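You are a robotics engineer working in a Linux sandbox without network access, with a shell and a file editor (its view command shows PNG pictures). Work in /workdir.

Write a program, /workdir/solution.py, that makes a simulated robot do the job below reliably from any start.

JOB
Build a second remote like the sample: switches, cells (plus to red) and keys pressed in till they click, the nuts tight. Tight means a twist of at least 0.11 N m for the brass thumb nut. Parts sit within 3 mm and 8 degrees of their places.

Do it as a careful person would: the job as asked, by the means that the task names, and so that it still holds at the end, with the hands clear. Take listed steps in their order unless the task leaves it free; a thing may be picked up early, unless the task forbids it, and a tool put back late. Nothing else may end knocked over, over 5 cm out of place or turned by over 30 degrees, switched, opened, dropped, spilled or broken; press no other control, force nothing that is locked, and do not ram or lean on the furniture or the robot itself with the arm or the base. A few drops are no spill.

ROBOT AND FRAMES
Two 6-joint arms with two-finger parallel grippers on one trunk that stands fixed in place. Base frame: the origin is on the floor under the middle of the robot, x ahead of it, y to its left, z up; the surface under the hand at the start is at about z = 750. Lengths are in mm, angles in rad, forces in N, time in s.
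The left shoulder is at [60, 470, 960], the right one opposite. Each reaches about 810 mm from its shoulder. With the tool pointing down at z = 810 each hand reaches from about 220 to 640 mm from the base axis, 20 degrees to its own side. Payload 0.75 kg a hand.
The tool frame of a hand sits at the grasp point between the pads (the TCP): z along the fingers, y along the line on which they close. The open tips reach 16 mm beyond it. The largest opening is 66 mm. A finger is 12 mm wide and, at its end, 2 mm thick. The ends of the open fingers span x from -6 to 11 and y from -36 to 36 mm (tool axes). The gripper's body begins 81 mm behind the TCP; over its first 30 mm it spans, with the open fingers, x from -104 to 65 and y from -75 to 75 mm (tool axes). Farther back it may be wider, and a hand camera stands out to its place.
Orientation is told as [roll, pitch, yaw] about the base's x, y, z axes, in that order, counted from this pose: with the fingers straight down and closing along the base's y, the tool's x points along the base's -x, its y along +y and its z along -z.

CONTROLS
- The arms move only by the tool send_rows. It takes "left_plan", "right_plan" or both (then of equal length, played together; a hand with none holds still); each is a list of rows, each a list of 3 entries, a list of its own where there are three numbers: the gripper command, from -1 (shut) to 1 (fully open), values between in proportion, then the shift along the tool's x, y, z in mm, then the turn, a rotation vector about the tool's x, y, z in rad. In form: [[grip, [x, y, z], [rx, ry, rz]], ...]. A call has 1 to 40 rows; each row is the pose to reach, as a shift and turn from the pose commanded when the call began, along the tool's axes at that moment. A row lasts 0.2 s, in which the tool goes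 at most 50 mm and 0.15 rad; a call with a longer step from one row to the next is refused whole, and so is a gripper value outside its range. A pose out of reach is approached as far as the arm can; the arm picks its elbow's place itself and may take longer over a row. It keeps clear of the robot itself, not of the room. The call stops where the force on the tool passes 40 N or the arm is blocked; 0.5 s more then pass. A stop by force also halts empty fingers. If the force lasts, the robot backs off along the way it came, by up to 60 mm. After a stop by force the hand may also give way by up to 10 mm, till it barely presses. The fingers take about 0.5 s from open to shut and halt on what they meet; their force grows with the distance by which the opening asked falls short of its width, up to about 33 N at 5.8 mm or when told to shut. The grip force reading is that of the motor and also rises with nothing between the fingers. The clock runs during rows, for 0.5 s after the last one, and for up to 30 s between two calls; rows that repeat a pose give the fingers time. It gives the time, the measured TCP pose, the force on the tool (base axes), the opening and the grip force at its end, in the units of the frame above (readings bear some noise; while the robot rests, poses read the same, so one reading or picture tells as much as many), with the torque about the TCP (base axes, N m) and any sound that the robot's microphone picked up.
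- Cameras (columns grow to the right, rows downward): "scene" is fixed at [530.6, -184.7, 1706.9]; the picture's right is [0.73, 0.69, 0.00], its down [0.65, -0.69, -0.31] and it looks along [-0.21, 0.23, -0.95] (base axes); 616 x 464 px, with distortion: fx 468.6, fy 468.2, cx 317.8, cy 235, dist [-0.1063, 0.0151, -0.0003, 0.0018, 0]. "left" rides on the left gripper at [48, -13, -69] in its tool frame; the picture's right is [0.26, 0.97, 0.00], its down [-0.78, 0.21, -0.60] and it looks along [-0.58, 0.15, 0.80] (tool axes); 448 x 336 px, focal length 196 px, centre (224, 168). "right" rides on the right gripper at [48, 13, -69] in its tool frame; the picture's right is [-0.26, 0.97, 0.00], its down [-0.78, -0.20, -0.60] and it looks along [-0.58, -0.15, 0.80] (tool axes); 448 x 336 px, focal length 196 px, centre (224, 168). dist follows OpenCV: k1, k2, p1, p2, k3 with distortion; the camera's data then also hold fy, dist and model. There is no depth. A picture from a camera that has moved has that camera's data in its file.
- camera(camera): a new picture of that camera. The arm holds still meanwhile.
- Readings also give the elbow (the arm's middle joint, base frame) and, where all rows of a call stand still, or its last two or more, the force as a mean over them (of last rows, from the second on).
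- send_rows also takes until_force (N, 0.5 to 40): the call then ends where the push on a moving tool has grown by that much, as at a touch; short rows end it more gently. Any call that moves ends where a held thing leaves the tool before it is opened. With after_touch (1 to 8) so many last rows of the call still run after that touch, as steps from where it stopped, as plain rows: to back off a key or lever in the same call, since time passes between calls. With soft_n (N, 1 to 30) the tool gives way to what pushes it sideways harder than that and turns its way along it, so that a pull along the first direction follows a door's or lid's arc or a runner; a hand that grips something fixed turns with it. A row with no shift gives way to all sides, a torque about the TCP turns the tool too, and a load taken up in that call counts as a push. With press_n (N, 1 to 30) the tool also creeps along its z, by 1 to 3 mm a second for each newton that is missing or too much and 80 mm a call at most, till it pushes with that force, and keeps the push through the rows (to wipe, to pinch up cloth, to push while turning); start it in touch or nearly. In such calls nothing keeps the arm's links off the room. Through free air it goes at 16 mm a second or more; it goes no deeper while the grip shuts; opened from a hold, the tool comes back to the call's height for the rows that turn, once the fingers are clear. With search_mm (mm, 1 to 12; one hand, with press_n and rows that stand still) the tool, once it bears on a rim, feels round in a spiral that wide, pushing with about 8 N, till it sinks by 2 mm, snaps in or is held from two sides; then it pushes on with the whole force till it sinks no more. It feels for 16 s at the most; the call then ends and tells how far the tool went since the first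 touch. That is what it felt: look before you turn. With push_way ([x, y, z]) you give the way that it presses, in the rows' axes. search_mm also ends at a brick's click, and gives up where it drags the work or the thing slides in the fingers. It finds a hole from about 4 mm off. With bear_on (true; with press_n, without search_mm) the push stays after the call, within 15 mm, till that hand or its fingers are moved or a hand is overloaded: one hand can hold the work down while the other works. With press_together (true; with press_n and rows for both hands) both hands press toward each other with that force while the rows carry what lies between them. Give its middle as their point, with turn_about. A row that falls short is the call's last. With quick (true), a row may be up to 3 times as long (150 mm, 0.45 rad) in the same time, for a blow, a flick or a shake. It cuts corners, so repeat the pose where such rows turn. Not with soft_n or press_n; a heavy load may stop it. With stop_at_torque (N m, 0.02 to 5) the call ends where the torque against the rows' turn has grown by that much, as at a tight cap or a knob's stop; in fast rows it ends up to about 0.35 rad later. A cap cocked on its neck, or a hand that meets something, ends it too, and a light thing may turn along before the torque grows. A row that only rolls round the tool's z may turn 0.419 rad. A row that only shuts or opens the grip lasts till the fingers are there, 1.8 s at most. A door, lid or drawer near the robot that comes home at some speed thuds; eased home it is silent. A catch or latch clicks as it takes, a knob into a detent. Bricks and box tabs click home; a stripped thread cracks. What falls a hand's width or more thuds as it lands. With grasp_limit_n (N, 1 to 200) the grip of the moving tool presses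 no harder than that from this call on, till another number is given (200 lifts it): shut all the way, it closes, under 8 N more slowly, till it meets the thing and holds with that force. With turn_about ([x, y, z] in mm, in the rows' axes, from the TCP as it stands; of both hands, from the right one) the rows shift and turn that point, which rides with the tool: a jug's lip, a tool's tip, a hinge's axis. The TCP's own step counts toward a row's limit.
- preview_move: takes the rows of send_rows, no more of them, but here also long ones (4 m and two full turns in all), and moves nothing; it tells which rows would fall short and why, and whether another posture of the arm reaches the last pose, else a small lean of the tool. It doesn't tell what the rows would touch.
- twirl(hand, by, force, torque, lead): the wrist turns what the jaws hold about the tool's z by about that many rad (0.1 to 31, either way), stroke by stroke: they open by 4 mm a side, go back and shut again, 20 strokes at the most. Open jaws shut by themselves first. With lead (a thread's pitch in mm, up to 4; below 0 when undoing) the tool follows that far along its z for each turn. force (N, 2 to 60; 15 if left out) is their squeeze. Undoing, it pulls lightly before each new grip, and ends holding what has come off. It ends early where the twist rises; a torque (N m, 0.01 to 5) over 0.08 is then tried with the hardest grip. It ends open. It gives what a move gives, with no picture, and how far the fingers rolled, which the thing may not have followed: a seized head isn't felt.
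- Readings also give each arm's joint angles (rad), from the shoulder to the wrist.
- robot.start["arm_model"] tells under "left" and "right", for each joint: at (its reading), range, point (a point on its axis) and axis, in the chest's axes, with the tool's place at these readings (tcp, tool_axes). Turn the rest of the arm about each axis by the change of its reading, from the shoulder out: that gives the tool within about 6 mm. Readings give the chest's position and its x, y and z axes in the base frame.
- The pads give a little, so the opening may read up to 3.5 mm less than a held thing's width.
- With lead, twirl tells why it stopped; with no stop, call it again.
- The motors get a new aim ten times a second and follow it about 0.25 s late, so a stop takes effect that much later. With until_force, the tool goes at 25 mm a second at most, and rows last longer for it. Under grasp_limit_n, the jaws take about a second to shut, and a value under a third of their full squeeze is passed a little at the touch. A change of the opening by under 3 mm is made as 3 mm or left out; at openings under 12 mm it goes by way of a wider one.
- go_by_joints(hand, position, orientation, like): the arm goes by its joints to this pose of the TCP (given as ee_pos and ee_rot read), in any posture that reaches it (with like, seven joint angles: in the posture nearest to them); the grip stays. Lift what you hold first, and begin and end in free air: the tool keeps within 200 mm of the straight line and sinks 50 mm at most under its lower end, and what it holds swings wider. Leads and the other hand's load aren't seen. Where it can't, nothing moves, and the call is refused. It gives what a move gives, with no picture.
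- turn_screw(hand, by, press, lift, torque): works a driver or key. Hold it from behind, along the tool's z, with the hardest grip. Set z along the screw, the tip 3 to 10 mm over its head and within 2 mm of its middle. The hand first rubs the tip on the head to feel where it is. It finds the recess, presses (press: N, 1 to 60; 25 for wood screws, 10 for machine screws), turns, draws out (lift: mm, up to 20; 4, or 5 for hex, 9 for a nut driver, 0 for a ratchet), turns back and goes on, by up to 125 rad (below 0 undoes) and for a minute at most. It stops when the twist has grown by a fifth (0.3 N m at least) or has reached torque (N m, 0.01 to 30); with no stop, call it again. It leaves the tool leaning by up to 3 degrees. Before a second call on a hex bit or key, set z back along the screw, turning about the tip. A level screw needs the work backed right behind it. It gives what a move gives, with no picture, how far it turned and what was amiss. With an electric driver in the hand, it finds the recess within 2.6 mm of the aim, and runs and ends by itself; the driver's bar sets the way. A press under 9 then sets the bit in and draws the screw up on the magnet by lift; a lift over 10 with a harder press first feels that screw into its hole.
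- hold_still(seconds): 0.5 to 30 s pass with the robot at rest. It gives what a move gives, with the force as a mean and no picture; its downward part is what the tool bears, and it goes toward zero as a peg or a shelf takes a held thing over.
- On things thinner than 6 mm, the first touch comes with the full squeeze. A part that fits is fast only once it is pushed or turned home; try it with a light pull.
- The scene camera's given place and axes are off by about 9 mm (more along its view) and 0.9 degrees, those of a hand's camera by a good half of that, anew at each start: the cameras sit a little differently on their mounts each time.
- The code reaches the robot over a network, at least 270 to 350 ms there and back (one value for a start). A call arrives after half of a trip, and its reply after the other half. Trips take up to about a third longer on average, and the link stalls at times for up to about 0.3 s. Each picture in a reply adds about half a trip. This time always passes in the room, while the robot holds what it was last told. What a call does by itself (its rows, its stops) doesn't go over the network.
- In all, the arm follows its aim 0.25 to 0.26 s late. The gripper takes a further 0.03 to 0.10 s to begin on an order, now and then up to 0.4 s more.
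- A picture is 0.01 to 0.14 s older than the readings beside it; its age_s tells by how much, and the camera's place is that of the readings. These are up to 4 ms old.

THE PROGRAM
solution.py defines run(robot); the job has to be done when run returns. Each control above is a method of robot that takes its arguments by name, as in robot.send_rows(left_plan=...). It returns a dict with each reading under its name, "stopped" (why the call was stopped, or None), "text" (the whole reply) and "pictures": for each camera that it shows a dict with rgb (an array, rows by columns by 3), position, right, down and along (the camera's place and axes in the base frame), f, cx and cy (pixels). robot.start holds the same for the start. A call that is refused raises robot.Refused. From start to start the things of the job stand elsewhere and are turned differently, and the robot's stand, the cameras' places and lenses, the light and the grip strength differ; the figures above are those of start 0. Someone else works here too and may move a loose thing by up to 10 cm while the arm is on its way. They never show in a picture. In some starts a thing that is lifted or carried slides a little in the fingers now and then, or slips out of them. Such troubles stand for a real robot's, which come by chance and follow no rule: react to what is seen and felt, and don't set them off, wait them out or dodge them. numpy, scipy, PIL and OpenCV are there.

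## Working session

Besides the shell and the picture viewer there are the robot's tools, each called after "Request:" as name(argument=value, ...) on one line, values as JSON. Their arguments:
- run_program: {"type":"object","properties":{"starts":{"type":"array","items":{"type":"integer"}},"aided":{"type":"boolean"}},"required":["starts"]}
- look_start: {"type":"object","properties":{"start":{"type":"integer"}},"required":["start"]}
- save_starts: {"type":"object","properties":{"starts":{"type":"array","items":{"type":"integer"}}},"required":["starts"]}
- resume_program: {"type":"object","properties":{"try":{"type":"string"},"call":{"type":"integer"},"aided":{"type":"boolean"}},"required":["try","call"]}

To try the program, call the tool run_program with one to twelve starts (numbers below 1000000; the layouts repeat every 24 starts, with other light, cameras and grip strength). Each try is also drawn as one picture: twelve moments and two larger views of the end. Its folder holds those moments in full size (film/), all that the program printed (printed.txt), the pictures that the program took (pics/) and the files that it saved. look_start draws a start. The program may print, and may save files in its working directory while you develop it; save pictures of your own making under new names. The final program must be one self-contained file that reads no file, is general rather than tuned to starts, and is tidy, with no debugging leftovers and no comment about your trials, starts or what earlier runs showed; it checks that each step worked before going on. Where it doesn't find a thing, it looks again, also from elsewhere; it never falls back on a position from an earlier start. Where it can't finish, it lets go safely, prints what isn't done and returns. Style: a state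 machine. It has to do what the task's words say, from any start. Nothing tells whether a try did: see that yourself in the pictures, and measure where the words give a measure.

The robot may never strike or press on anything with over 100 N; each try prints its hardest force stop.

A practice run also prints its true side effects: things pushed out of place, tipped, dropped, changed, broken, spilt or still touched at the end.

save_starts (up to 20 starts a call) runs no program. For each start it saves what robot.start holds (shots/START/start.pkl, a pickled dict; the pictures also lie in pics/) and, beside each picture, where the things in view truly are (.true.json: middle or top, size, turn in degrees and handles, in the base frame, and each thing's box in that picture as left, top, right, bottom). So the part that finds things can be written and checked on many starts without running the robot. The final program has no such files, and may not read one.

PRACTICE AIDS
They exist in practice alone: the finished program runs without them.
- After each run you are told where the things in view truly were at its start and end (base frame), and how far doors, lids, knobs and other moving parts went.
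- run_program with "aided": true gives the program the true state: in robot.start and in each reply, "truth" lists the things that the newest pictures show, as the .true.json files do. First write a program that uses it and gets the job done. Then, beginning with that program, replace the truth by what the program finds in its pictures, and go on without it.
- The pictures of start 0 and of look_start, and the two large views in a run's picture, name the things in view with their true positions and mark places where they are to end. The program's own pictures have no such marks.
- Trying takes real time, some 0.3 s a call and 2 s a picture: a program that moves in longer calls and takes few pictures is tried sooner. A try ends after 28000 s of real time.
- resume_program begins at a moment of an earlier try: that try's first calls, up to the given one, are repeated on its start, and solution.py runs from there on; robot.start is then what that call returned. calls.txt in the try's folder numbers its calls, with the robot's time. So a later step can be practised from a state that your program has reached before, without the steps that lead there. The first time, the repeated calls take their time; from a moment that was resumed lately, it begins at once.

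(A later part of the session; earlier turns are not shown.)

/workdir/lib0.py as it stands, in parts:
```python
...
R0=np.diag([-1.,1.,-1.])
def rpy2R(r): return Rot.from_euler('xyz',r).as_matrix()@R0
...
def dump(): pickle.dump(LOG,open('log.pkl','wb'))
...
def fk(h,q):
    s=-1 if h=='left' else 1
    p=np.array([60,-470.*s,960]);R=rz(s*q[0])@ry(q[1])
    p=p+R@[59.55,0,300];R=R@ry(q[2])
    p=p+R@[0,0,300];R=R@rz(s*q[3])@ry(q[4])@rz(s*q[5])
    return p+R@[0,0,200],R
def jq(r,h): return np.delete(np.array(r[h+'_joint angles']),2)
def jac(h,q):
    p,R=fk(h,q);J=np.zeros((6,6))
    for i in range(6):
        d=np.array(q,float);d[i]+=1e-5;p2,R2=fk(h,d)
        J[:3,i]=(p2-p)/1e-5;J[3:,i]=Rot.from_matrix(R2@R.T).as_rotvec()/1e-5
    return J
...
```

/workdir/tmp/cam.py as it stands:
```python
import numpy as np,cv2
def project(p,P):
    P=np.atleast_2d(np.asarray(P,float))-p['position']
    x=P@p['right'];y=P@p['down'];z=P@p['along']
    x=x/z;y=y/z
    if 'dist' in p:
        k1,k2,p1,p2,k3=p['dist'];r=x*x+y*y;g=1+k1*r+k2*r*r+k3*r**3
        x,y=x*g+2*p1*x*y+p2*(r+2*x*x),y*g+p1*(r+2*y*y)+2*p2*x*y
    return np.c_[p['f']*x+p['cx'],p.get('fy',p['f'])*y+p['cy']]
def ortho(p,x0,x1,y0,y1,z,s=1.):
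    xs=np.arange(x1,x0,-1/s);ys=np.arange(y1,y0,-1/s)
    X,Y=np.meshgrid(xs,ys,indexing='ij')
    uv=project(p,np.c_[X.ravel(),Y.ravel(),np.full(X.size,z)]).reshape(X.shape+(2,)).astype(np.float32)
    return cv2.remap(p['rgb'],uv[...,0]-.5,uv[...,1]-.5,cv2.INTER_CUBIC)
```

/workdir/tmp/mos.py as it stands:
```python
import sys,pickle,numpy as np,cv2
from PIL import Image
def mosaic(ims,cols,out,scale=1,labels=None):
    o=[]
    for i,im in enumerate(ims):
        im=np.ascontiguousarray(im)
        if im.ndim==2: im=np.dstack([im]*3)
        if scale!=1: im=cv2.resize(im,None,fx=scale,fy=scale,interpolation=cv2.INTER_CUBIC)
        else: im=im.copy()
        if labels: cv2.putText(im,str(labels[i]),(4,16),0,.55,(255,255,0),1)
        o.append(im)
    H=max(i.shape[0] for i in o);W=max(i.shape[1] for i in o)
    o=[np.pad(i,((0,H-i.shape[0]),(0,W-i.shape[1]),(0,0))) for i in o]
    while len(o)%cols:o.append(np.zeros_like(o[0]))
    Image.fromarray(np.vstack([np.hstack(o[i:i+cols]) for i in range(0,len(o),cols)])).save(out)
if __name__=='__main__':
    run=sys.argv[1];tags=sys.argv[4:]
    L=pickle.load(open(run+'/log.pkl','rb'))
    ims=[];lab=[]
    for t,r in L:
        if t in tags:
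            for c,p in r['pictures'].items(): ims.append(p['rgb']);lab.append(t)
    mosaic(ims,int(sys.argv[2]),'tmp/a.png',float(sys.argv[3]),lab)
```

```bash
cd /workdir; cat > tmp/k2.py <<'E'
import pickle,sys,numpy as np,glob
sys.path.insert(0,'.')
from lib0 import *
import matplotlib
E
python3 tmp/k2.py; cat > tmp/plot.py <<'E'
import numpy as np,cv2
from PIL import Image
COL=[(200,0,0),(0,0,220),(0,150,0),(200,120,0),(150,0,150),(0,150,150),(0,0,0),(120,120,120)]
def panel(series,title='',W=420,H=300,lines=False):
    im=np.full((H,W,3),255,np.uint8)
    xs=np.concatenate([np.asarray(s[0],float) for s in series]);ys=np.concatenate([np.asarray(s[1],float) for s in series])
    x0,x1,y0,y1=xs.min(),xs.max()+1e-9,ys.min(),ys.max()+1e-9
    X=lambda x:int(45+(x-x0)/(x1-x0)*(W-55));Y=lambda y:int(H-20-(y-y0)/(y1-y0)*(H-45))
    for t in np.linspace(y0,y1,6): cv2.line(im,(45,Y(t)),(W,Y(t)),(225,225,225));cv2.putText(im,f'{t:.3g}',(0,Y(t)+4),0,.38,(0,0,0))
    for t in np.linspace(x0,x1,5): cv2.putText(im,f'{t:.3g}',(X(t)-15,H-4),0,.38,(0,0,0))
    for k,s in enumerate(series):
        P=[(X(x),Y(y)) for x,y in zip(s[0],s[1])]
        for p in P: cv2.circle(im,p,1,COL[k%8],-1)
        if lines: cv2.polylines(im,[np.array(P)],False,COL[k%8])
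    cv2.putText(im,title,(50,14),0,.45,(0,0,0))
    return im
def save(ps,cols,out='tmp/a.png'):
    ps=list(ps)
    while len(ps)%cols: ps.append(np.full_like(ps[0],255))
    Image.fromarray(np.vstack([np.hstack(ps[i:i+cols]) for i in range(0,len(ps),cols)])).save(out)
E
cat > tmp/k2.py <<'E'
import pickle,sys,numpy as np,glob
sys.path.insert(0,'.');sys.path.insert(0,'tmp')
from lib0 import *
from plot import *
np.set_printoptions(precision=2,suppress=True,linewidth=200)
D=[]
for k,f in enumerate(sorted(glob.glob('runs/006*/log.pkl'))):
    L=pickle.load(open(f,'rb'));prev={}
    for tag,r in L:
        if tag!='move':continue
        h=r['hand'];q=jq(r,h);qc=r['qs'][-1]
        if h in prev: D.append((k,h=='left',q,qc,q-prev[h],r['tag']=='big',np.r_[r[h+'_ft_force'],r[h+'_ft_torque']]))
        prev[h]=q
    p,R=fk(h,q);print(p-r[h+'_ee_pos']) if 0 else 0
pickle.dump(D,open('tmp/fr.pkl','wb'))
run=np.array([d[0] for d in D]);left=np.array([d[1] for d in D]);q=np.array([d[2] for d in D]);qc=np.array([d[3] for d in D]);dq=np.array([d[4] for d in D]);big=np.array([d[5] for d in D])
e=(q-qc)*1000
J=np.array([jac('left' if l else 'right',x) for l,x in zip(left,q)])
ps=[]
for j in range(6):
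    lever=-J[:,2,j] if j not in(0,5) else q[:,j]
    ser=[]
    for b in(True,False):
        for sg in(1,-1):
            m=(dq[:,j]*sg>.006)&(big==b);ser.append((lever[m],e[m,j]))
    ps.append(panel(ser,f'joint {j} big+ red big- blue small+ grn small- org',600,400))
save(ps,3)
E
python3 tmp/k2.py
```

```text
Traceback (most recent call last):
  File "/workdir/tmp/k2.py", line 4, in <module>
    import matplotlib
ModuleNotFoundError: No module named 'matplotlib'
```

View /workdir/tmp/a.png

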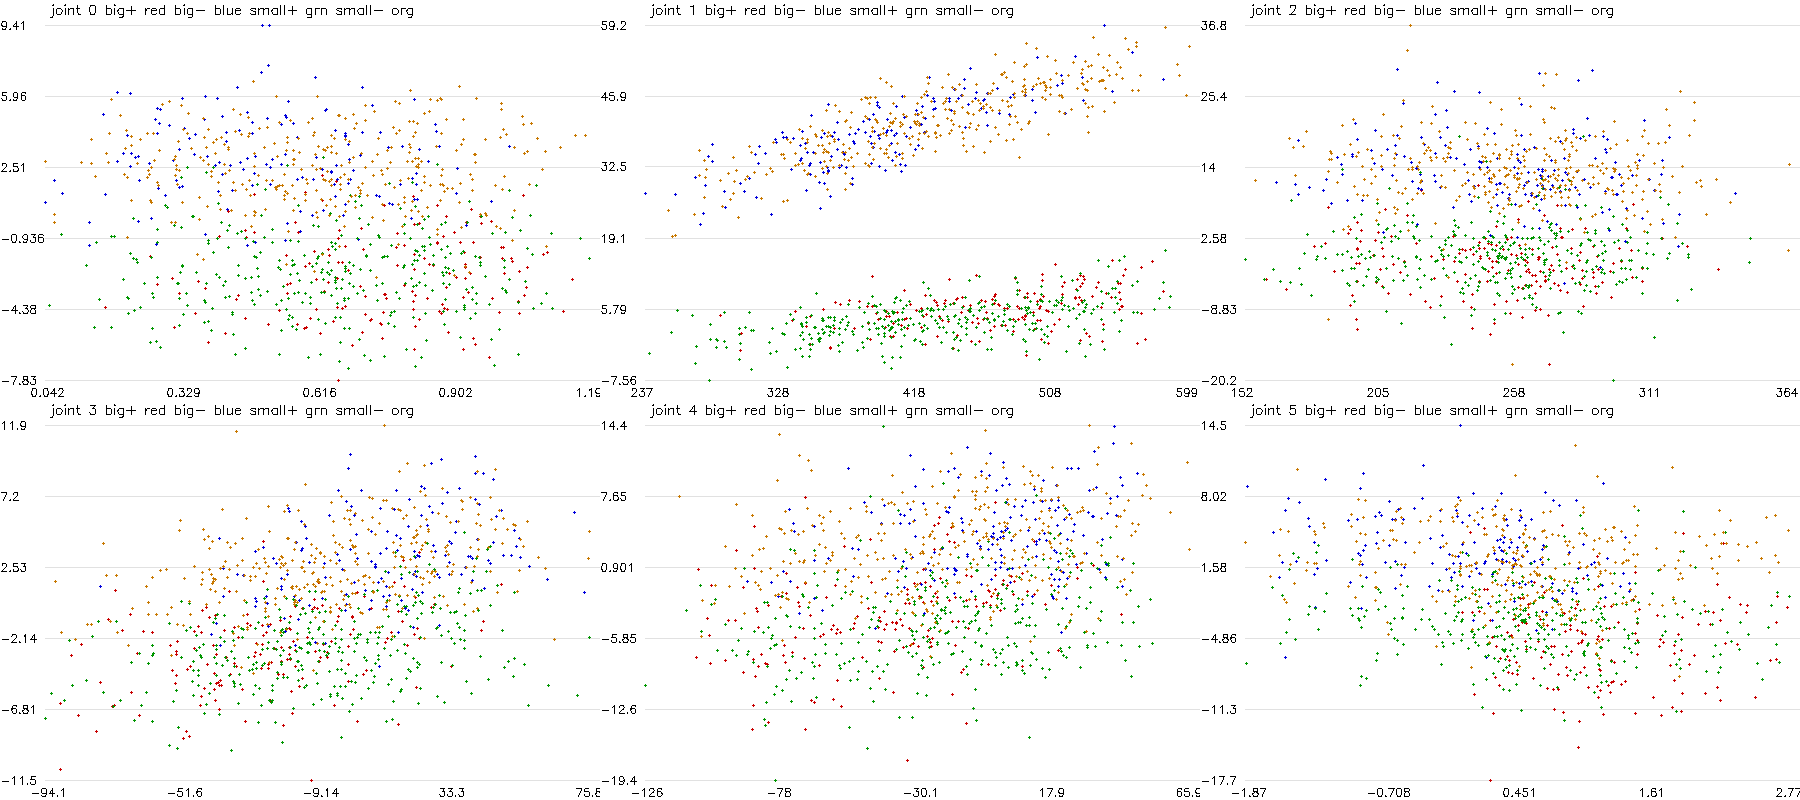

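```bash
cd /workdir; cat >> tmp/k2.py <<'E'
res=np.zeros_like(e);ok=np.abs(dq)>.006
for j in range(6):
    lever=-J[:,2,j]/500;sg=np.sign(dq[:,j])
    X=np.c_[np.ones(len(e)),lever,sg,sg*np.abs(lever)] if j!=0 else np.c_[np.ones(len(e)),sg]
    m=ok[:,j];c=np.linalg.lstsq(X[m],e[m,j],rcond=None)[0];res[:,j]=e[:,j]-X@c
    print(j,c,res[m,j].std(),[round(res[m&(run==k)&left,j].mean(),1) for k in range(8)])
m=ok.all(1)
print(np.corrcoef(res[m].T))
ps=[]
for k in(0,1):
  mm=(run==k)&left
  for j in range(6):
    ps.append(panel([(np.where(ok[mm,j])[0],res[mm,j][ok[mm,j]])],f'run{k} j{j}',600,250,True))
save(ps,3)
cart=np.einsum('nij,nj->ni',J,res/1000)
print(cart[m].std(0)*[1,1,1,1000,1000,1000])
E
python3 tmp/k2.py
```

```text
0 [-0.06 -2.62] 1.9726484083718658 [np.float64(0.2), np.float64(-0.8), np.float64(0.3), np.float64(0.0), np.float64(-0.2), np.float64(0.2), np.float64(-0.7), np.float64(-0.4)]
1 [  0.11  26.19  -7.56 -12.93] 3.6758771731474553 [np.float64(0.6), np.float64(0.0), np.float64(-0.3), np.float64(-1.8), np.float64(-0.6), np.float64(-0.3), np.float64(0.9), np.float64(0.0)]
2 [ 8.3  -4.03 -8.99  3.77] 5.229731844273008 [np.float64(-0.8), np.float64(-1.8), np.float64(0.2), np.float64(1.2), np.float64(0.8), np.float64(-0.1), np.float64(-1.4), np.float64(1.4)]
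3 [ 0.09 15.88 -2.59  0.7 ] 2.4871557274774476 [np.float64(-0.4), np.float64(0.7), np.float64(-0.4), np.float64(-0.5), np.float64(-0.7), np.float64(0.3), np.float64(0.2), np.float64(0.2)]
4 [ 0.1  13.45 -3.56 -0.59] 4.084899068108334 [np.float64(0.3), np.float64(1.4), np.float64(0.5), np.float64(-0.9), np.float64(-0.0), np.float64(-0.1), np.float64(1.1), np.float64(-1.4)]
5 [-9.14e-01 -4.91e+09 -3.09e+00 -7.18e+09] 3.4196145152209496 [np.float64(0.4), np.float64(-0.7), np.float64(0.3), np.float64(0.4), np.float64(0.0), np.float64(-0.0), np.float64(-1.1), np.float64(-0.2)]
[[ 1.    0.01  0.03 -0.4  -0.05  0.59]
 [ 0.01  1.   -0.67  0.02  0.46  0.01]
 [ 0.03 -0.67  1.   -0.06 -0.77  0.03]
 [-0.4   0.02 -0.06  1.    0.02 -0.5 ]
 [-0.05  0.46 -0.77  0.02  1.   -0.02]
 [ 0.59  0.01  0.03 -0.5  -0.02  1.  ]]
[0.81 0.79 1.16 2.83 3.05 2.44]
```

View /workdir/tmp/a.png

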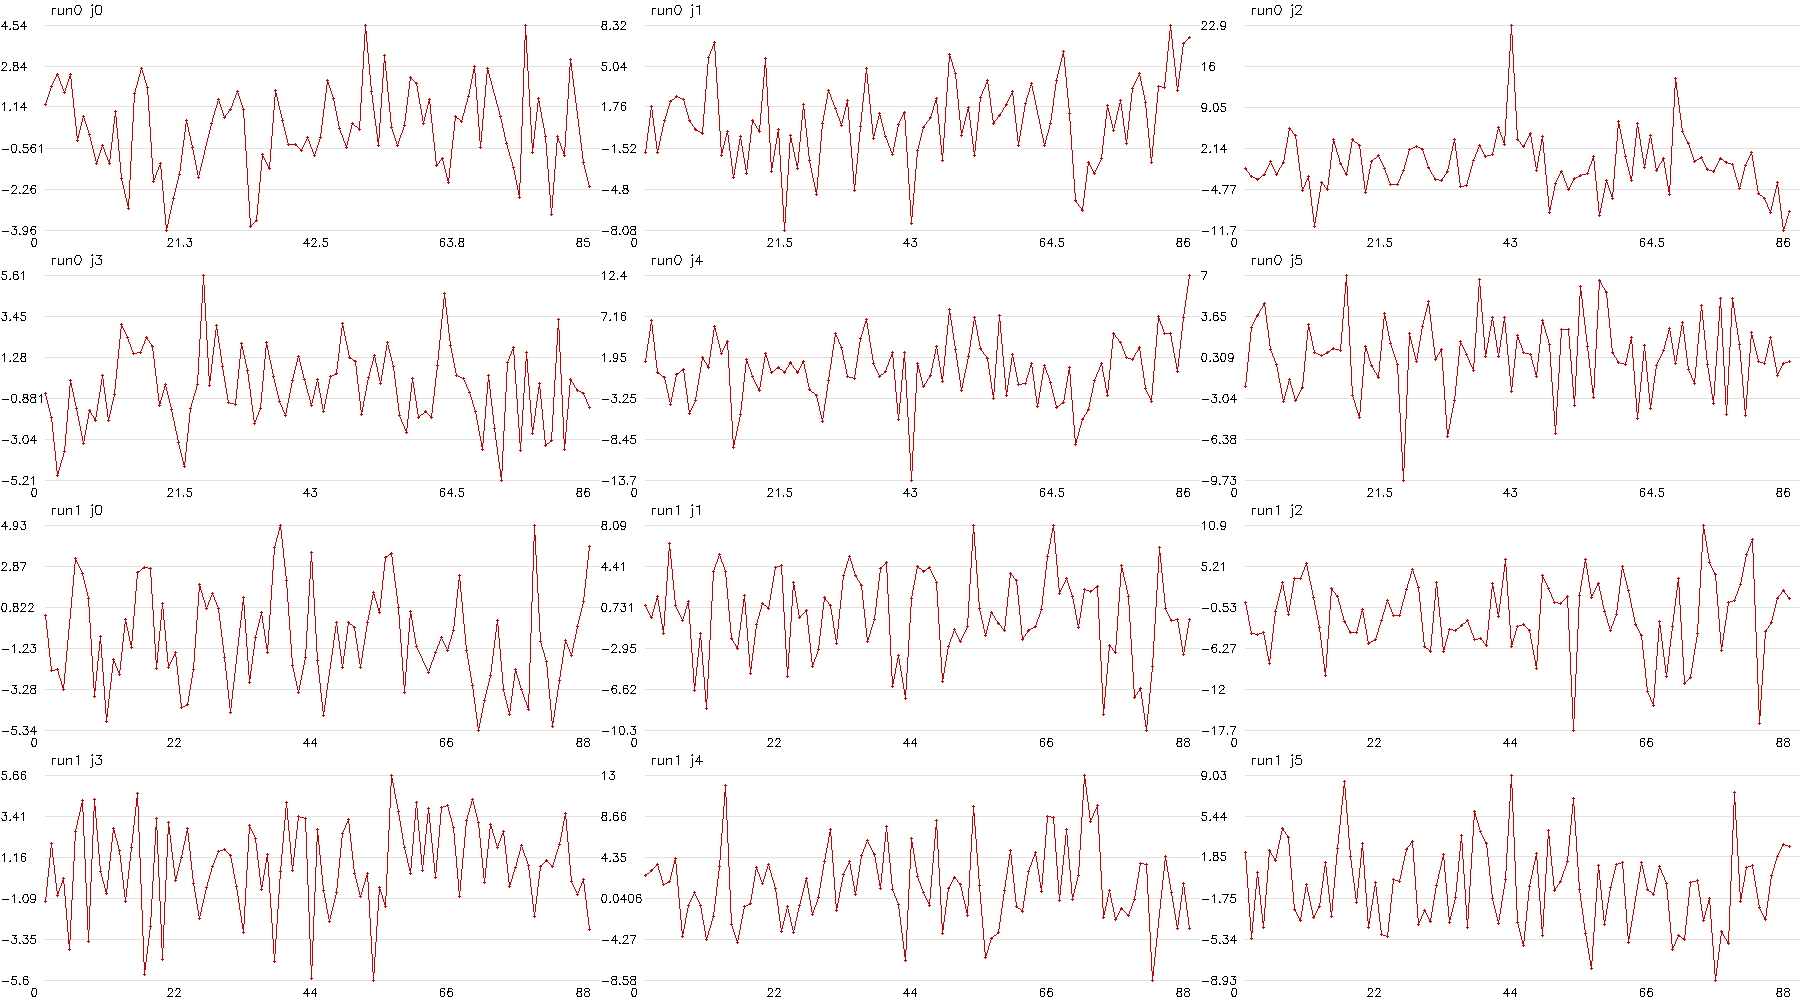

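```bash
cd /workdir
cat > tmp/v3.py <<'E'
import pickle,sys,glob
sys.path.insert(0,'tmp')
from cam import *
from mos import mosaic
ims=[]
for f in sorted(glob.glob('runs/006*/log.pkl')):
    L=pickle.load(open(f,'rb'))
    P=[r['pictures'] for t,r in L if t=='pic']
    ims+= [list(P[k].values())[0]['rgb'] for k in (2,9,-5)]
mosaic(ims,4,'tmp/a.png')
E
python3 tmp/v3.py
```

```text
(no output)
```

View /workdir/tmp/a.png

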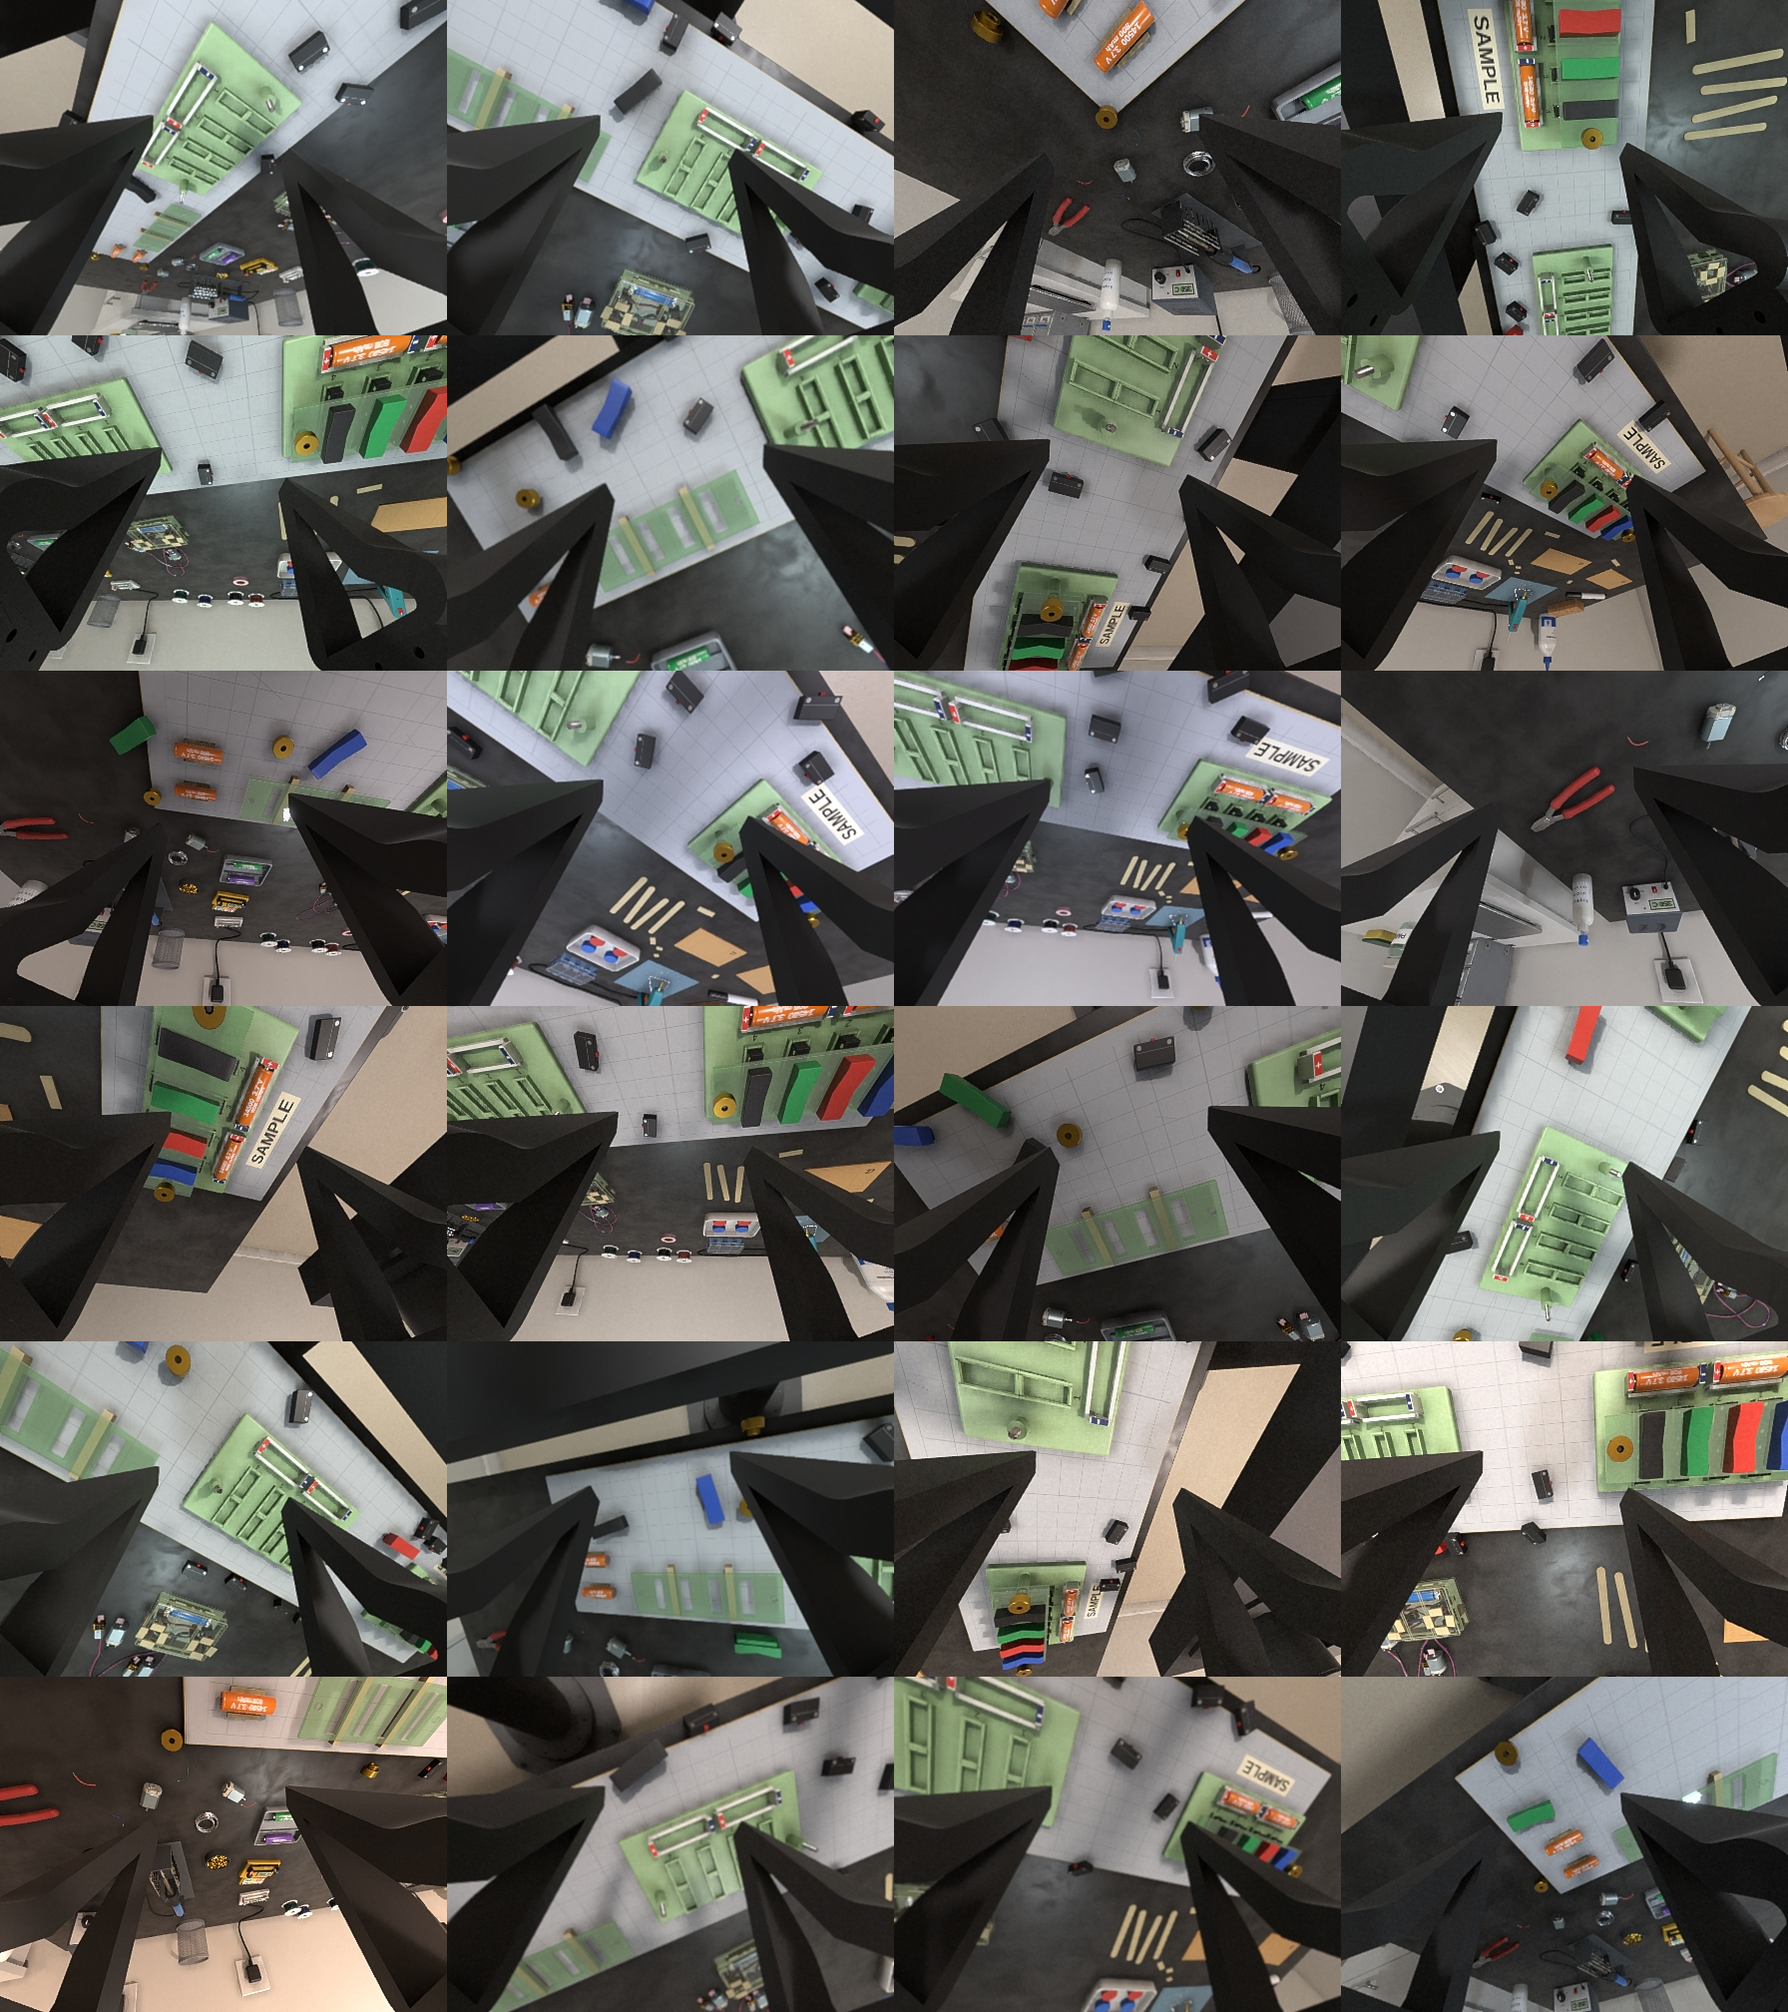

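```bash
cd /workdir; cat > tmp/v4.py <<'E'
import pickle,sys,glob
sys.path.insert(0,'tmp');sys.path.insert(0,'.')
from cam import *
from lib0 import *
from mos import mosaic
np.set_printoptions(precision=3,suppress=True,linewidth=200)
for s in range(24):
    d=pickle.load(open(f'shots/{s}/start.pkl','rb'))
    o=[]
    for h in('left','right'):
        p=d['pictures'][h];R=rpy2R(d[h+'_ee_rot'])
        o+=[np.round(R.T@(p['position']-d[h+'_ee_pos']),1),R.T@p['along'],p['f'],p['rgb'].shape[:2],p.get('dist','')]
    sc=d['pictures']['scene']
    print(s,*o,sc['f'],sc.get('model'),sc['rgb'].shape[:2],sc['position'])
L=pickle.load(open('runs/004_start8/log.pkl','rb'))
P={t:r for t,r in L}
ims=[]
for t,box in(('R3',(380,540,-340,-140)),('R1',(380,540,-220,-20)),('L1',(300,460,330,530)),('L6',(300,460,0,200))):
    p=list(P[t]['pictures'].values())[0]
    g=ortho(p,*box,759,4).astype(float).mean(2)
    ims.append(np.clip(128+(g/cv2.GaussianBlur(g,(0,0),8)-1)*1000,0,255).astype(np.uint8))
mosaic(ims,2,'tmp/a.png')
E
python3 tmp/v4.py
```

```text
0 [ 49.1 -12.5 -70. ] [-0.578  0.152  0.802] 195.6 (336, 448)  [ 47.7  13.7 -69.9] [-0.578 -0.153  0.802] 195.6 (336, 448)  468.6 radial (464, 616) [ 530.6 -184.7 1706.9]
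1 [ 47.2 -14.3 -70.2] [-0.577  0.152  0.802] 195.6 (336, 448)  [ 49.2  12.1 -70.1] [-0.577 -0.153  0.802] 195.6 (336, 448)  574.5 radial (464, 616) [  75.8 -138.8 2150.9]
2 [ 46.2 -11.7 -70.2] [-0.578  0.153  0.802] 195.6 (336, 448)  [ 47.2  11.9 -69.9] [-0.578 -0.153  0.801] 195.6 (336, 448)  574.5 radial (464, 616) [ 747.7 -208.5 2046.5]
3 [ 48.9 -14.2 -70.2] [-0.576  0.153  0.803] 195.6 (336, 448)  [ 49.   13.1 -70. ] [-0.577 -0.152  0.803] 195.6 (336, 448)  508.4 radial (464, 616) [ 462.3   92.7 1808.2]
4 [ 49.3 -12.6 -70. ] [-0.577  0.153  0.802] 195.6 (336, 448)  [ 48.3  13.6 -69.7] [-0.578 -0.153  0.801] 195.6 (336, 448)  551.5 radial (464, 616) [ 521.1   -2.3 1733. ]
5 [ 46.1 -11.8 -69.8] [-0.576  0.153  0.803] 195.6 (336, 448)  [ 46.9  11.7 -69.9] [-0.577 -0.154  0.802] 195.6 (336, 448)  467.4 radial (464, 616) [ 514.1  182.7 1737.4]
6 [ 48.9 -14.4 -70.3] [-0.578  0.153  0.802] 195.6 (336, 448)  [ 49.3  13.2 -69.8] [-0.579 -0.152  0.801] 195.6 (336, 448)  574.5 radial (464, 616) [ 538.3  155.5 2094.7]
7 [ 49.  -11.3 -70.3] [-0.578  0.152  0.802] 195.6 (336, 448)  [ 46.9  13.8 -69.9] [-0.577 -0.153  0.802] 195.6 (336, 448)  574.5 radial (464, 616) [ 565.8  371.9 2050.8]
8 [ 49.2 -13.2 -69.8] [-0.576  0.151  0.804] 195.6 (336, 448)  [ 48.4  13.7 -69.8] [-0.576 -0.155  0.803] 195.6 (336, 448)  496.1 radial (464, 616) [ 526.3  -96.6 1739.1]
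9 [ 48.9 -14.5 -68.6] [-0.577  0.152  0.802] 195.6 (336, 448)  [ 48.8  11.6 -70. ] [-0.578 -0.153  0.802] 195.6 (336, 448)  574.5 radial (464, 616) [  31.1 -215.  1677.2]
10 [ 47.2 -11.2 -70.1] [-0.577  0.152  0.803] 195.6 (336, 448)  [ 46.8  12.2 -70. ] [-0.578 -0.152  0.802] 195.6 (336, 448)  563.3 radial (464, 616) [ 644.3  114.  1762.7]
11 [ 46.8 -12.6 -70.3] [-0.577  0.154  0.802] 195.6 (336, 448)  [ 47.5  11.8 -69.7] [-0.576 -0.152  0.803] 195.6 (336, 448)  574.5 radial (464, 616) [ 436.8   53.7 2157.5]
12 [ 46.6 -13.7 -70. ] [-0.575  0.155  0.803] 195.6 (336, 448)  [ 48.3  11.4 -69.8] [-0.576 -0.152  0.803] 195.6 (336, 448)  574.5 radial (464, 616) [ 574.5   60.5 1771.5]
13 [ 47.3 -10.4 -70.4] [-0.577  0.153  0.803] 195.6 (336, 448)  [ 46.5  12.8 -69.9] [-0.577 -0.153  0.802] 195.6 (336, 448)  574.5 radial (464, 616) [ 637.6  199.8 1737.1]
14 [ 48.8 -13.8 -70.4] [-0.575  0.153  0.803] 195.6 (336, 448)  [ 48.6  13.8 -69.5] [-0.576 -0.153  0.803] 195.6 (336, 448)  551.9 radial (464, 616) [  26.3  170.4 1770.8]
15 [ 47.7 -14.1 -70.1] [-0.575  0.152  0.804] 195.6 (336, 448)  [ 48.9  12.5 -69.8] [-0.575 -0.153  0.804] 195.6 (336, 448)  574.5 radial (464, 616) [ -37.9   94.7 1716. ]
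16 [ 45.6 -12.6 -70.2] [-0.577  0.155  0.802] 195.6 (336, 448)  [ 47.6  11.4 -69.9] [-0.578 -0.151  0.802] 195.6 (336, 448)  516.8 radial (464, 616) [ 567.5  354.8 1770.7]
17 [ 46.3 -12.1 -70.1] [-0.577  0.153  0.802] 195.6 (336, 448)  [ 47.3  11.7 -69.9] [-0.577 -0.153  0.802] 195.6 (336, 448)  458.8 radial (464, 616) [ 406.4  106.3 1772.8]
18 [ 47.2 -14.2 -70. ] [-0.578  0.154  0.802] 195.6 (336, 448)  [ 48.4  11.9 -69.7] [-0.577 -0.152  0.802] 195.6 (336, 448)  574.5 radial (464, 616) [ 440.9  483.8 2047.5]
19 [ 47.3 -11.5 -70. ] [-0.575  0.153  0.803] 195.6 (336, 448)  [ 47.   12.3 -69.8] [-0.576 -0.152  0.803] 195.6 (336, 448)  574.5 radial (464, 616) [ 467.2   30.3 2128.9]
20 [ 46.6 -13.3 -70.3] [-0.577  0.154  0.802] 195.6 (336, 448)  [ 48.1  11.4 -69.7] [-0.576 -0.152  0.803] 195.6 (336, 448)  410.7 radial (464, 616) [ 346.6  279.7 1802.3]
21 [ 49.4 -12.9 -70.2] [-0.576  0.153  0.803] 195.6 (336, 448)  [ 46.9  13.4 -68.6] [-0.577 -0.152  0.803] 195.6 (336, 448)  496.9 radial (464, 616) [ 295.7  -64.  1783.2]
22 [ 45.7 -13.3 -70.1] [-0.576  0.151  0.804] 195.6 (336, 448)  [ 48.1  11.2 -70.1] [-0.577 -0.154  0.802] 195.6 (336, 448)  570.5 radial (464, 616) [ 669.7  -41.1 1739.1]
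23 [ 46.5 -13.  -70.1] [-0.577  0.153  0.802] 195.6 (336, 448)  [ 48.2  11.7 -69.7] [-0.576 -0.151  0.803] 195.6 (336, 448)  574.5 radial (464, 616) [ 570.1  224.9 1739.2]/workdir/tmp/v4.py:21: RuntimeWarning: invalid value encountered in divide
  ims.append(np.clip(128+(g/cv2.GaussianBlur(g,(0,0),8)-1)*1000,0,255).astype(np.uint8))
/workdir/tmp/v4.py:21: RuntimeWarning: invalid value encountered in cast
  ims.append(np.clip(128+(g/cv2.GaussianBlur(g,(0,0),8)-1)*1000,0,255).astype(np.uint8))
```

View /workdir/tmp/a.png

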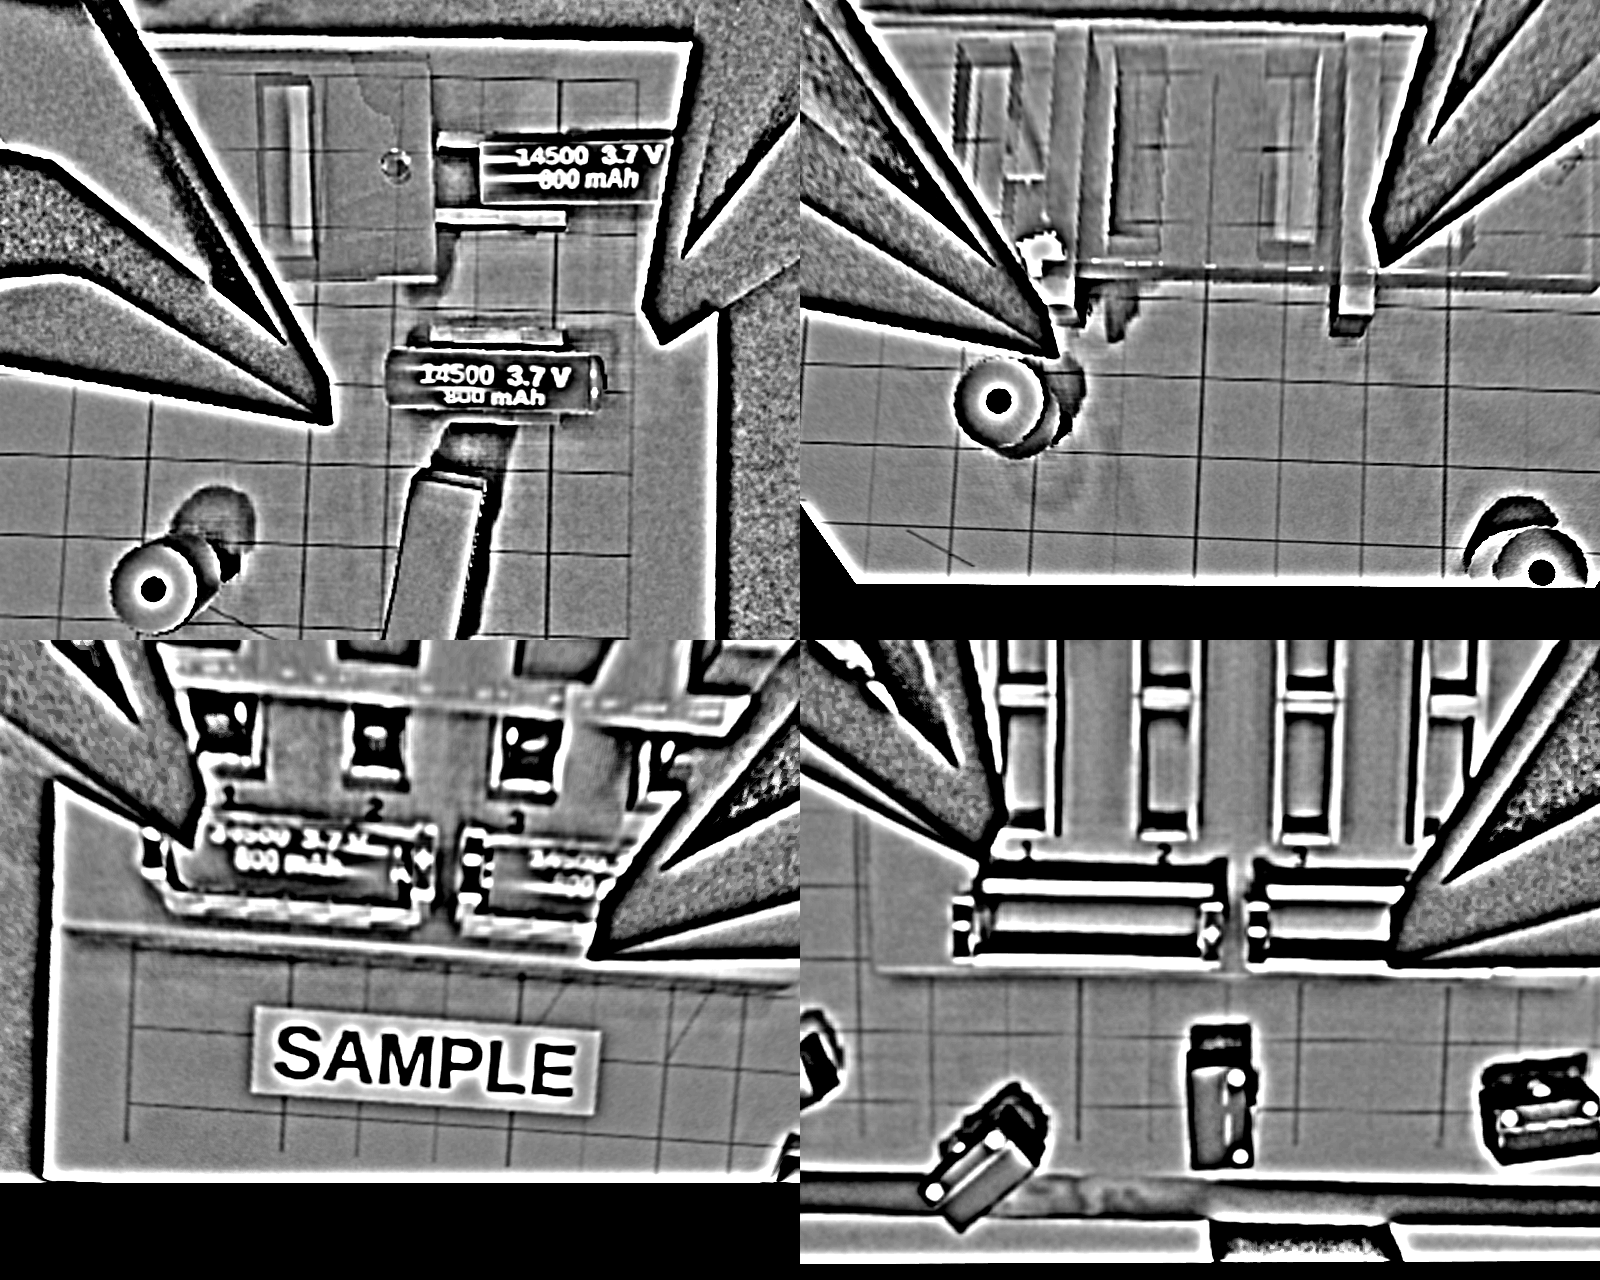

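```bash
cd /workdir; cat > tmp/fit0.py <<'E'
import pickle,sys,glob,numpy as np,cv2
sys.path.insert(0,'tmp');sys.path.insert(0,'.')
from lib0 import *
from mos import mosaic
np.set_printoptions(precision=2,suppress=True,linewidth=200)
def expm(w): return Rot.from_rotvec(w).as_matrix()
class View:
    def __init__(s,pic):
        s.rgb=pic['rgb'];s.f=pic['f'];s.c=np.array([pic['cx'],pic['cy']])
        R=np.c_[pic['right'],pic['down'],pic['along']];U,_,V=np.linalg.svd(R);s.R=U@V;s.p=np.array(pic['position'],float)
        s.R0=s.R.copy();s.p0=s.p.copy()
        s.im=s.rgb.astype(np.float32);s.lg=np.log(s.im.mean(2)+8);s.lb=np.log(s.im[...,2]+8)
    def proj(s,P):
        c=(P-s.p)@s.R
        return c[...,:2]/np.maximum(c[...,2:],1e-3)*s.f+s.c,c[...,2]
    def samp(s,im,uv):
        sh=uv.shape[:-1];uv=(uv.reshape(-1,sh[-1],2)-.5).astype(np.float32)
        o=cv2.remap(im,uv[...,0],uv[...,1],cv2.INTER_LINEAR,borderMode=cv2.BORDER_REPLICATE)
        return o.reshape(sh+im.shape[2:])
    def ortho(s,x0,x1,y0,y1,z,k,im=None):
        X,Y=np.meshgrid(np.arange(x1-.5/k,x0,-1/k),np.arange(y1-.5/k,y0,-1/k),indexing='ij')
        uv,d=s.proj(np.dstack([X,Y,np.full_like(X,z)]));uv=(uv-.5).astype(np.float32)
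        return cv2.remap(s.rgb if im is None else im,uv[...,0],uv[...,1],cv2.INTER_CUBIC)
GX=np.arange(-85,96,20.);GY=np.arange(-400,401,20.)
def mat_points(m,GX=GX,GY=GY,hx=105,hy=420):
    P=[];N=[];K=[];I=[]
    for i,x in enumerate(GX):
        for y in np.arange(-395,400,10.): P.append((x,y,0));N.append((1,0,0));K.append(0);I.append(i)
    for i,y in enumerate(GY):
        for x in np.arange(-90,95,10.): P.append((x,y,0));N.append((0,1,0));K.append(0);I.append(10+i)
    for k,s in enumerate((-1,1)):
        for y in np.arange(-415,416,5.): P.append((s*hx,y,0));N.append((s,0,0));K.append(1);I.append(51+k)
        for x in np.arange(-100,101,5.): P.append((x,s*hy,0));N.append((0,s,0));K.append(1);I.append(53+k)
    return np.array(P)+m,np.array(N,float),np.array(K),np.array(I)
def measure(v,P,N,K,rng):
    T=np.cross(N,[0,0,1.])
    uv,z=v.proj(P);t=v.proj(P+T)[0]-uv;tl=np.linalg.norm(t,axis=1);t/=tl[:,None]+1e-9
    n=np.c_[-t[:,1],t[:,0]];sc=((v.proj(P+N)[0]-uv)*n).sum(1);n*=np.sign(sc)[:,None];sc=np.abs(sc)
    ok=(z>20)&(uv>4).all(1)&(uv<v.c*2-4).all(1)&((sc>.45)|(K==1))
    idx=np.where(ok)[0];uv,t,n,tl,sc,K=uv[ok],t[ok],n[ok],tl[ok],sc[ok],K[ok]
    if len(idx)==0: return idx,uv,n,np.zeros(0),np.zeros(0)
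    s=np.arange(-rng-4,rng+4.01,.5)
    pts=uv[:,None,None]+s[None,None,:,None]*n[:,None,None]+np.linspace(-3,3,5)[None,:,None,None]*(t*tl[:,None])[:,None,None]
    g=v.samp(v.lg,pts).mean(1);b=v.samp(v.lb,pts).mean(1)
    g=cv2.GaussianBlur(g,(7,1),1.1);b=cv2.GaussianBlur(b,(7,1),1.1)
    c=slice(8,-8);w=len(s)-16
    sh=lambda a,k:a[:,8+k:8+k+w]
    ridge=(sh(g,-5)+sh(g,5))/2-sh(g,0)
    lvl=np.percentile(v.lg[:170],85)
    good=(np.abs(sh(g,-5)-sh(g,5))<.05)&(sh(g,0)>lvl-.8)&(ridge<.15)
    edge=np.exp(sh(b,-2))-np.exp(sh(b,2))
    ge=(sh(b,-7)>lvl-.8)&(sh(b,-7)-sh(b,7)>.5)
    r=np.where(K[:,None]==0,ridge/.02,edge/25);val=np.where(K[:,None]==0,good,ge)
    k=np.argmax((r*val)[:,1:-1],1)+1;a=np.arange(len(k))
    r0,r1,r2=r[a,k-1],r[a,k],r[a,k+1]
    d=s[c][k]+.5*np.clip((r0-r2)/(2*(r0-2*r1+r2)-1e-9),-.5,.5)
    wgt=np.clip(r1,0,1.5)*val[a,k]*(r1>=r0)*(r1>=r2)*(r1>.3)
    m=wgt>0
    return idx[m],uv[m],n[m],d[m],wgt[m]
def jac_cam(v,P,n):
    c=(P-v.p)@v.R
    g=np.c_[n/c[:,2:],-(n*c[:,:2]).sum(1)/c[:,2]**2]*v.f@v.R.T
    return -np.c_[g,np.cross(P-v.p,g)]
def fit(v,M,ranges=(10,6,4,3,2),edges_first=0,sig=(10,.1)):
    P,N,K,I=M
    for it,rng in enumerate(ranges):
        sel=(K==1) if it<edges_first else np.ones(len(K),bool)
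        idx,uv,n,d,w=measure(v,P[sel],N[sel],K[sel],rng)
        if len(idx)<10: return 0,None
        idx=np.where(sel)[0][idx]
        J=jac_cam(v,P[idx],n);x=np.zeros(6)
        x0=np.r_[v.p-v.p0,Rot.from_matrix(v.R@v.R0.T).as_rotvec()];Pi=np.diag(1/np.repeat(sig,3)**2)
        for s in np.geomspace(rng,max(.4,rng/6),8):
            r=d-J@x;W=w/(1+(r/s)**2)**2/max(.5,s)**2
            H=J.T@(J*W[:,None])+Pi;x=np.linalg.solve(H,J.T@(W*d)-Pi@x0)
        v.p=v.p+x[:3];v.R=expm(x[3:])@v.R
    r=d-J@x
    v.meas=(idx,uv+n*d[:,None],n,w,r);v.cov=np.linalg.inv(H)
    return (w*(np.abs(r)<.5)).sum(),r
def draw(v,M):
    im=cv2.resize(v.rgb,None,fx=2,fy=2,interpolation=cv2.INTER_CUBIC)
    uv,z=v.proj(M[0])
    for p in uv[(z>10)&(np.abs(uv)<1000).all(1)]: cv2.circle(im,(int(p[0]*2),int(p[1]*2)),1,(255,0,0),-1)
    if hasattr(v,'meas'):
        for p,r in zip(v.meas[1],v.meas[4]):
            if abs(r)<.5: cv2.circle(im,(int(p[0]*2),int(p[1]*2)),2,(0,255,0),-1)
    return im
def load(f):
    L=pickle.load(open(f,'rb'));S=L[0][1]
    pl=[t for t in S['truth'] if 'plate' in t['name']][0]['centre']
    out=[];last=None
    for t,r in L:
        if t=='move':last=r
        if t=='pic':
            h,p=list(r['pictures'].items())[0];v=View(p);v.h=h;v.q=jq(last,h);v.qc=last['qs'][-1];v.last=last;out.append(v)
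    return S,np.array([pl[0]-60,pl[1]+220,759.]),out
def brute(v,M,rs,n=25):
    best=(0,v.p0,v.R0,None)
    for k in range(n):
        v.p=v.p0+rs.normal(0,4,3)*(k>0);v.R=expm(rs.normal(0,.025,3)*(k>0))@v.R0
        sc,r=fit(v,M,(25,12,8,5,3,2) if k%2==0 else (10,8,5,3,2),2*(k%2==0))
        if sc>best[0]: best=(sc,v.p,v.R,None)
    v.p,v.R=best[1:3];return fit(v,M,(2,2))
if __name__=='__main__':
    S,m,V=load('runs/006_start24/log.pkl');M=mat_points(m);rs=np.random.default_rng(0)
    ims=[]
    for v in V[:12]:
        sc,r=brute(v,M,rs)
        print(round(sc),v.p-v.p0,np.degrees(Rot.from_matrix(v.R@v.R0.T).as_rotvec()),np.median(np.abs(r)))
        ims.append(draw(v,M))
    mosaic(ims[:4],2,'tmp/a.png')
E
time python3 tmp/fit0.py
```

```text
366 [-0.3  -1.32 -1.55] [ 1.34 -1.16 -0.24] 0.29519356944040137
358 [ 0.06 -1.01 -1.19] [ 1.35 -1.08 -0.23] 0.28119105622223706
408 [ 0.88  0.01 -0.35] [ 1.07 -0.97 -0.4 ] 0.15078363129223574
322 [  1.3  -21.12   0.49] [ 1.79 -0.36 -0.49] 0.21379997638789877
563 [-0.13 -0.31  1.87] [ 1.09 -1.65 -0.42] 0.2238456605978025
609 [0.39 0.   1.93] [ 1.02 -1.6  -0.36] 0.23002596948595855
249 [ 0.28 -1.11 -1.19] [ 1.37 -0.97 -0.06] 0.1792752027570906
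437 [ 1.77 -2.17 -1.09] [ 1.15  0.93 -0.6 ] 0.18833708653484593
508 [ -1.84 -22.67  -0.85] [ 2.01 -0.41 -0.67] 0.21455257488128743
501 [ -2.08 -22.52  -0.8 ] [ 2.02 -0.44 -0.66] 0.2371392614375143
424 [1.59 1.37 0.28] [ 1.17 -0.58 -0.5 ] 0.10699621422590398
229 [-0.55  2.6  -2.01] [ 1.18 -0.65 -0.43] 0.1684295935574308
real	0m13.915s
user	0m13.189s
sys	0m1.803s
```

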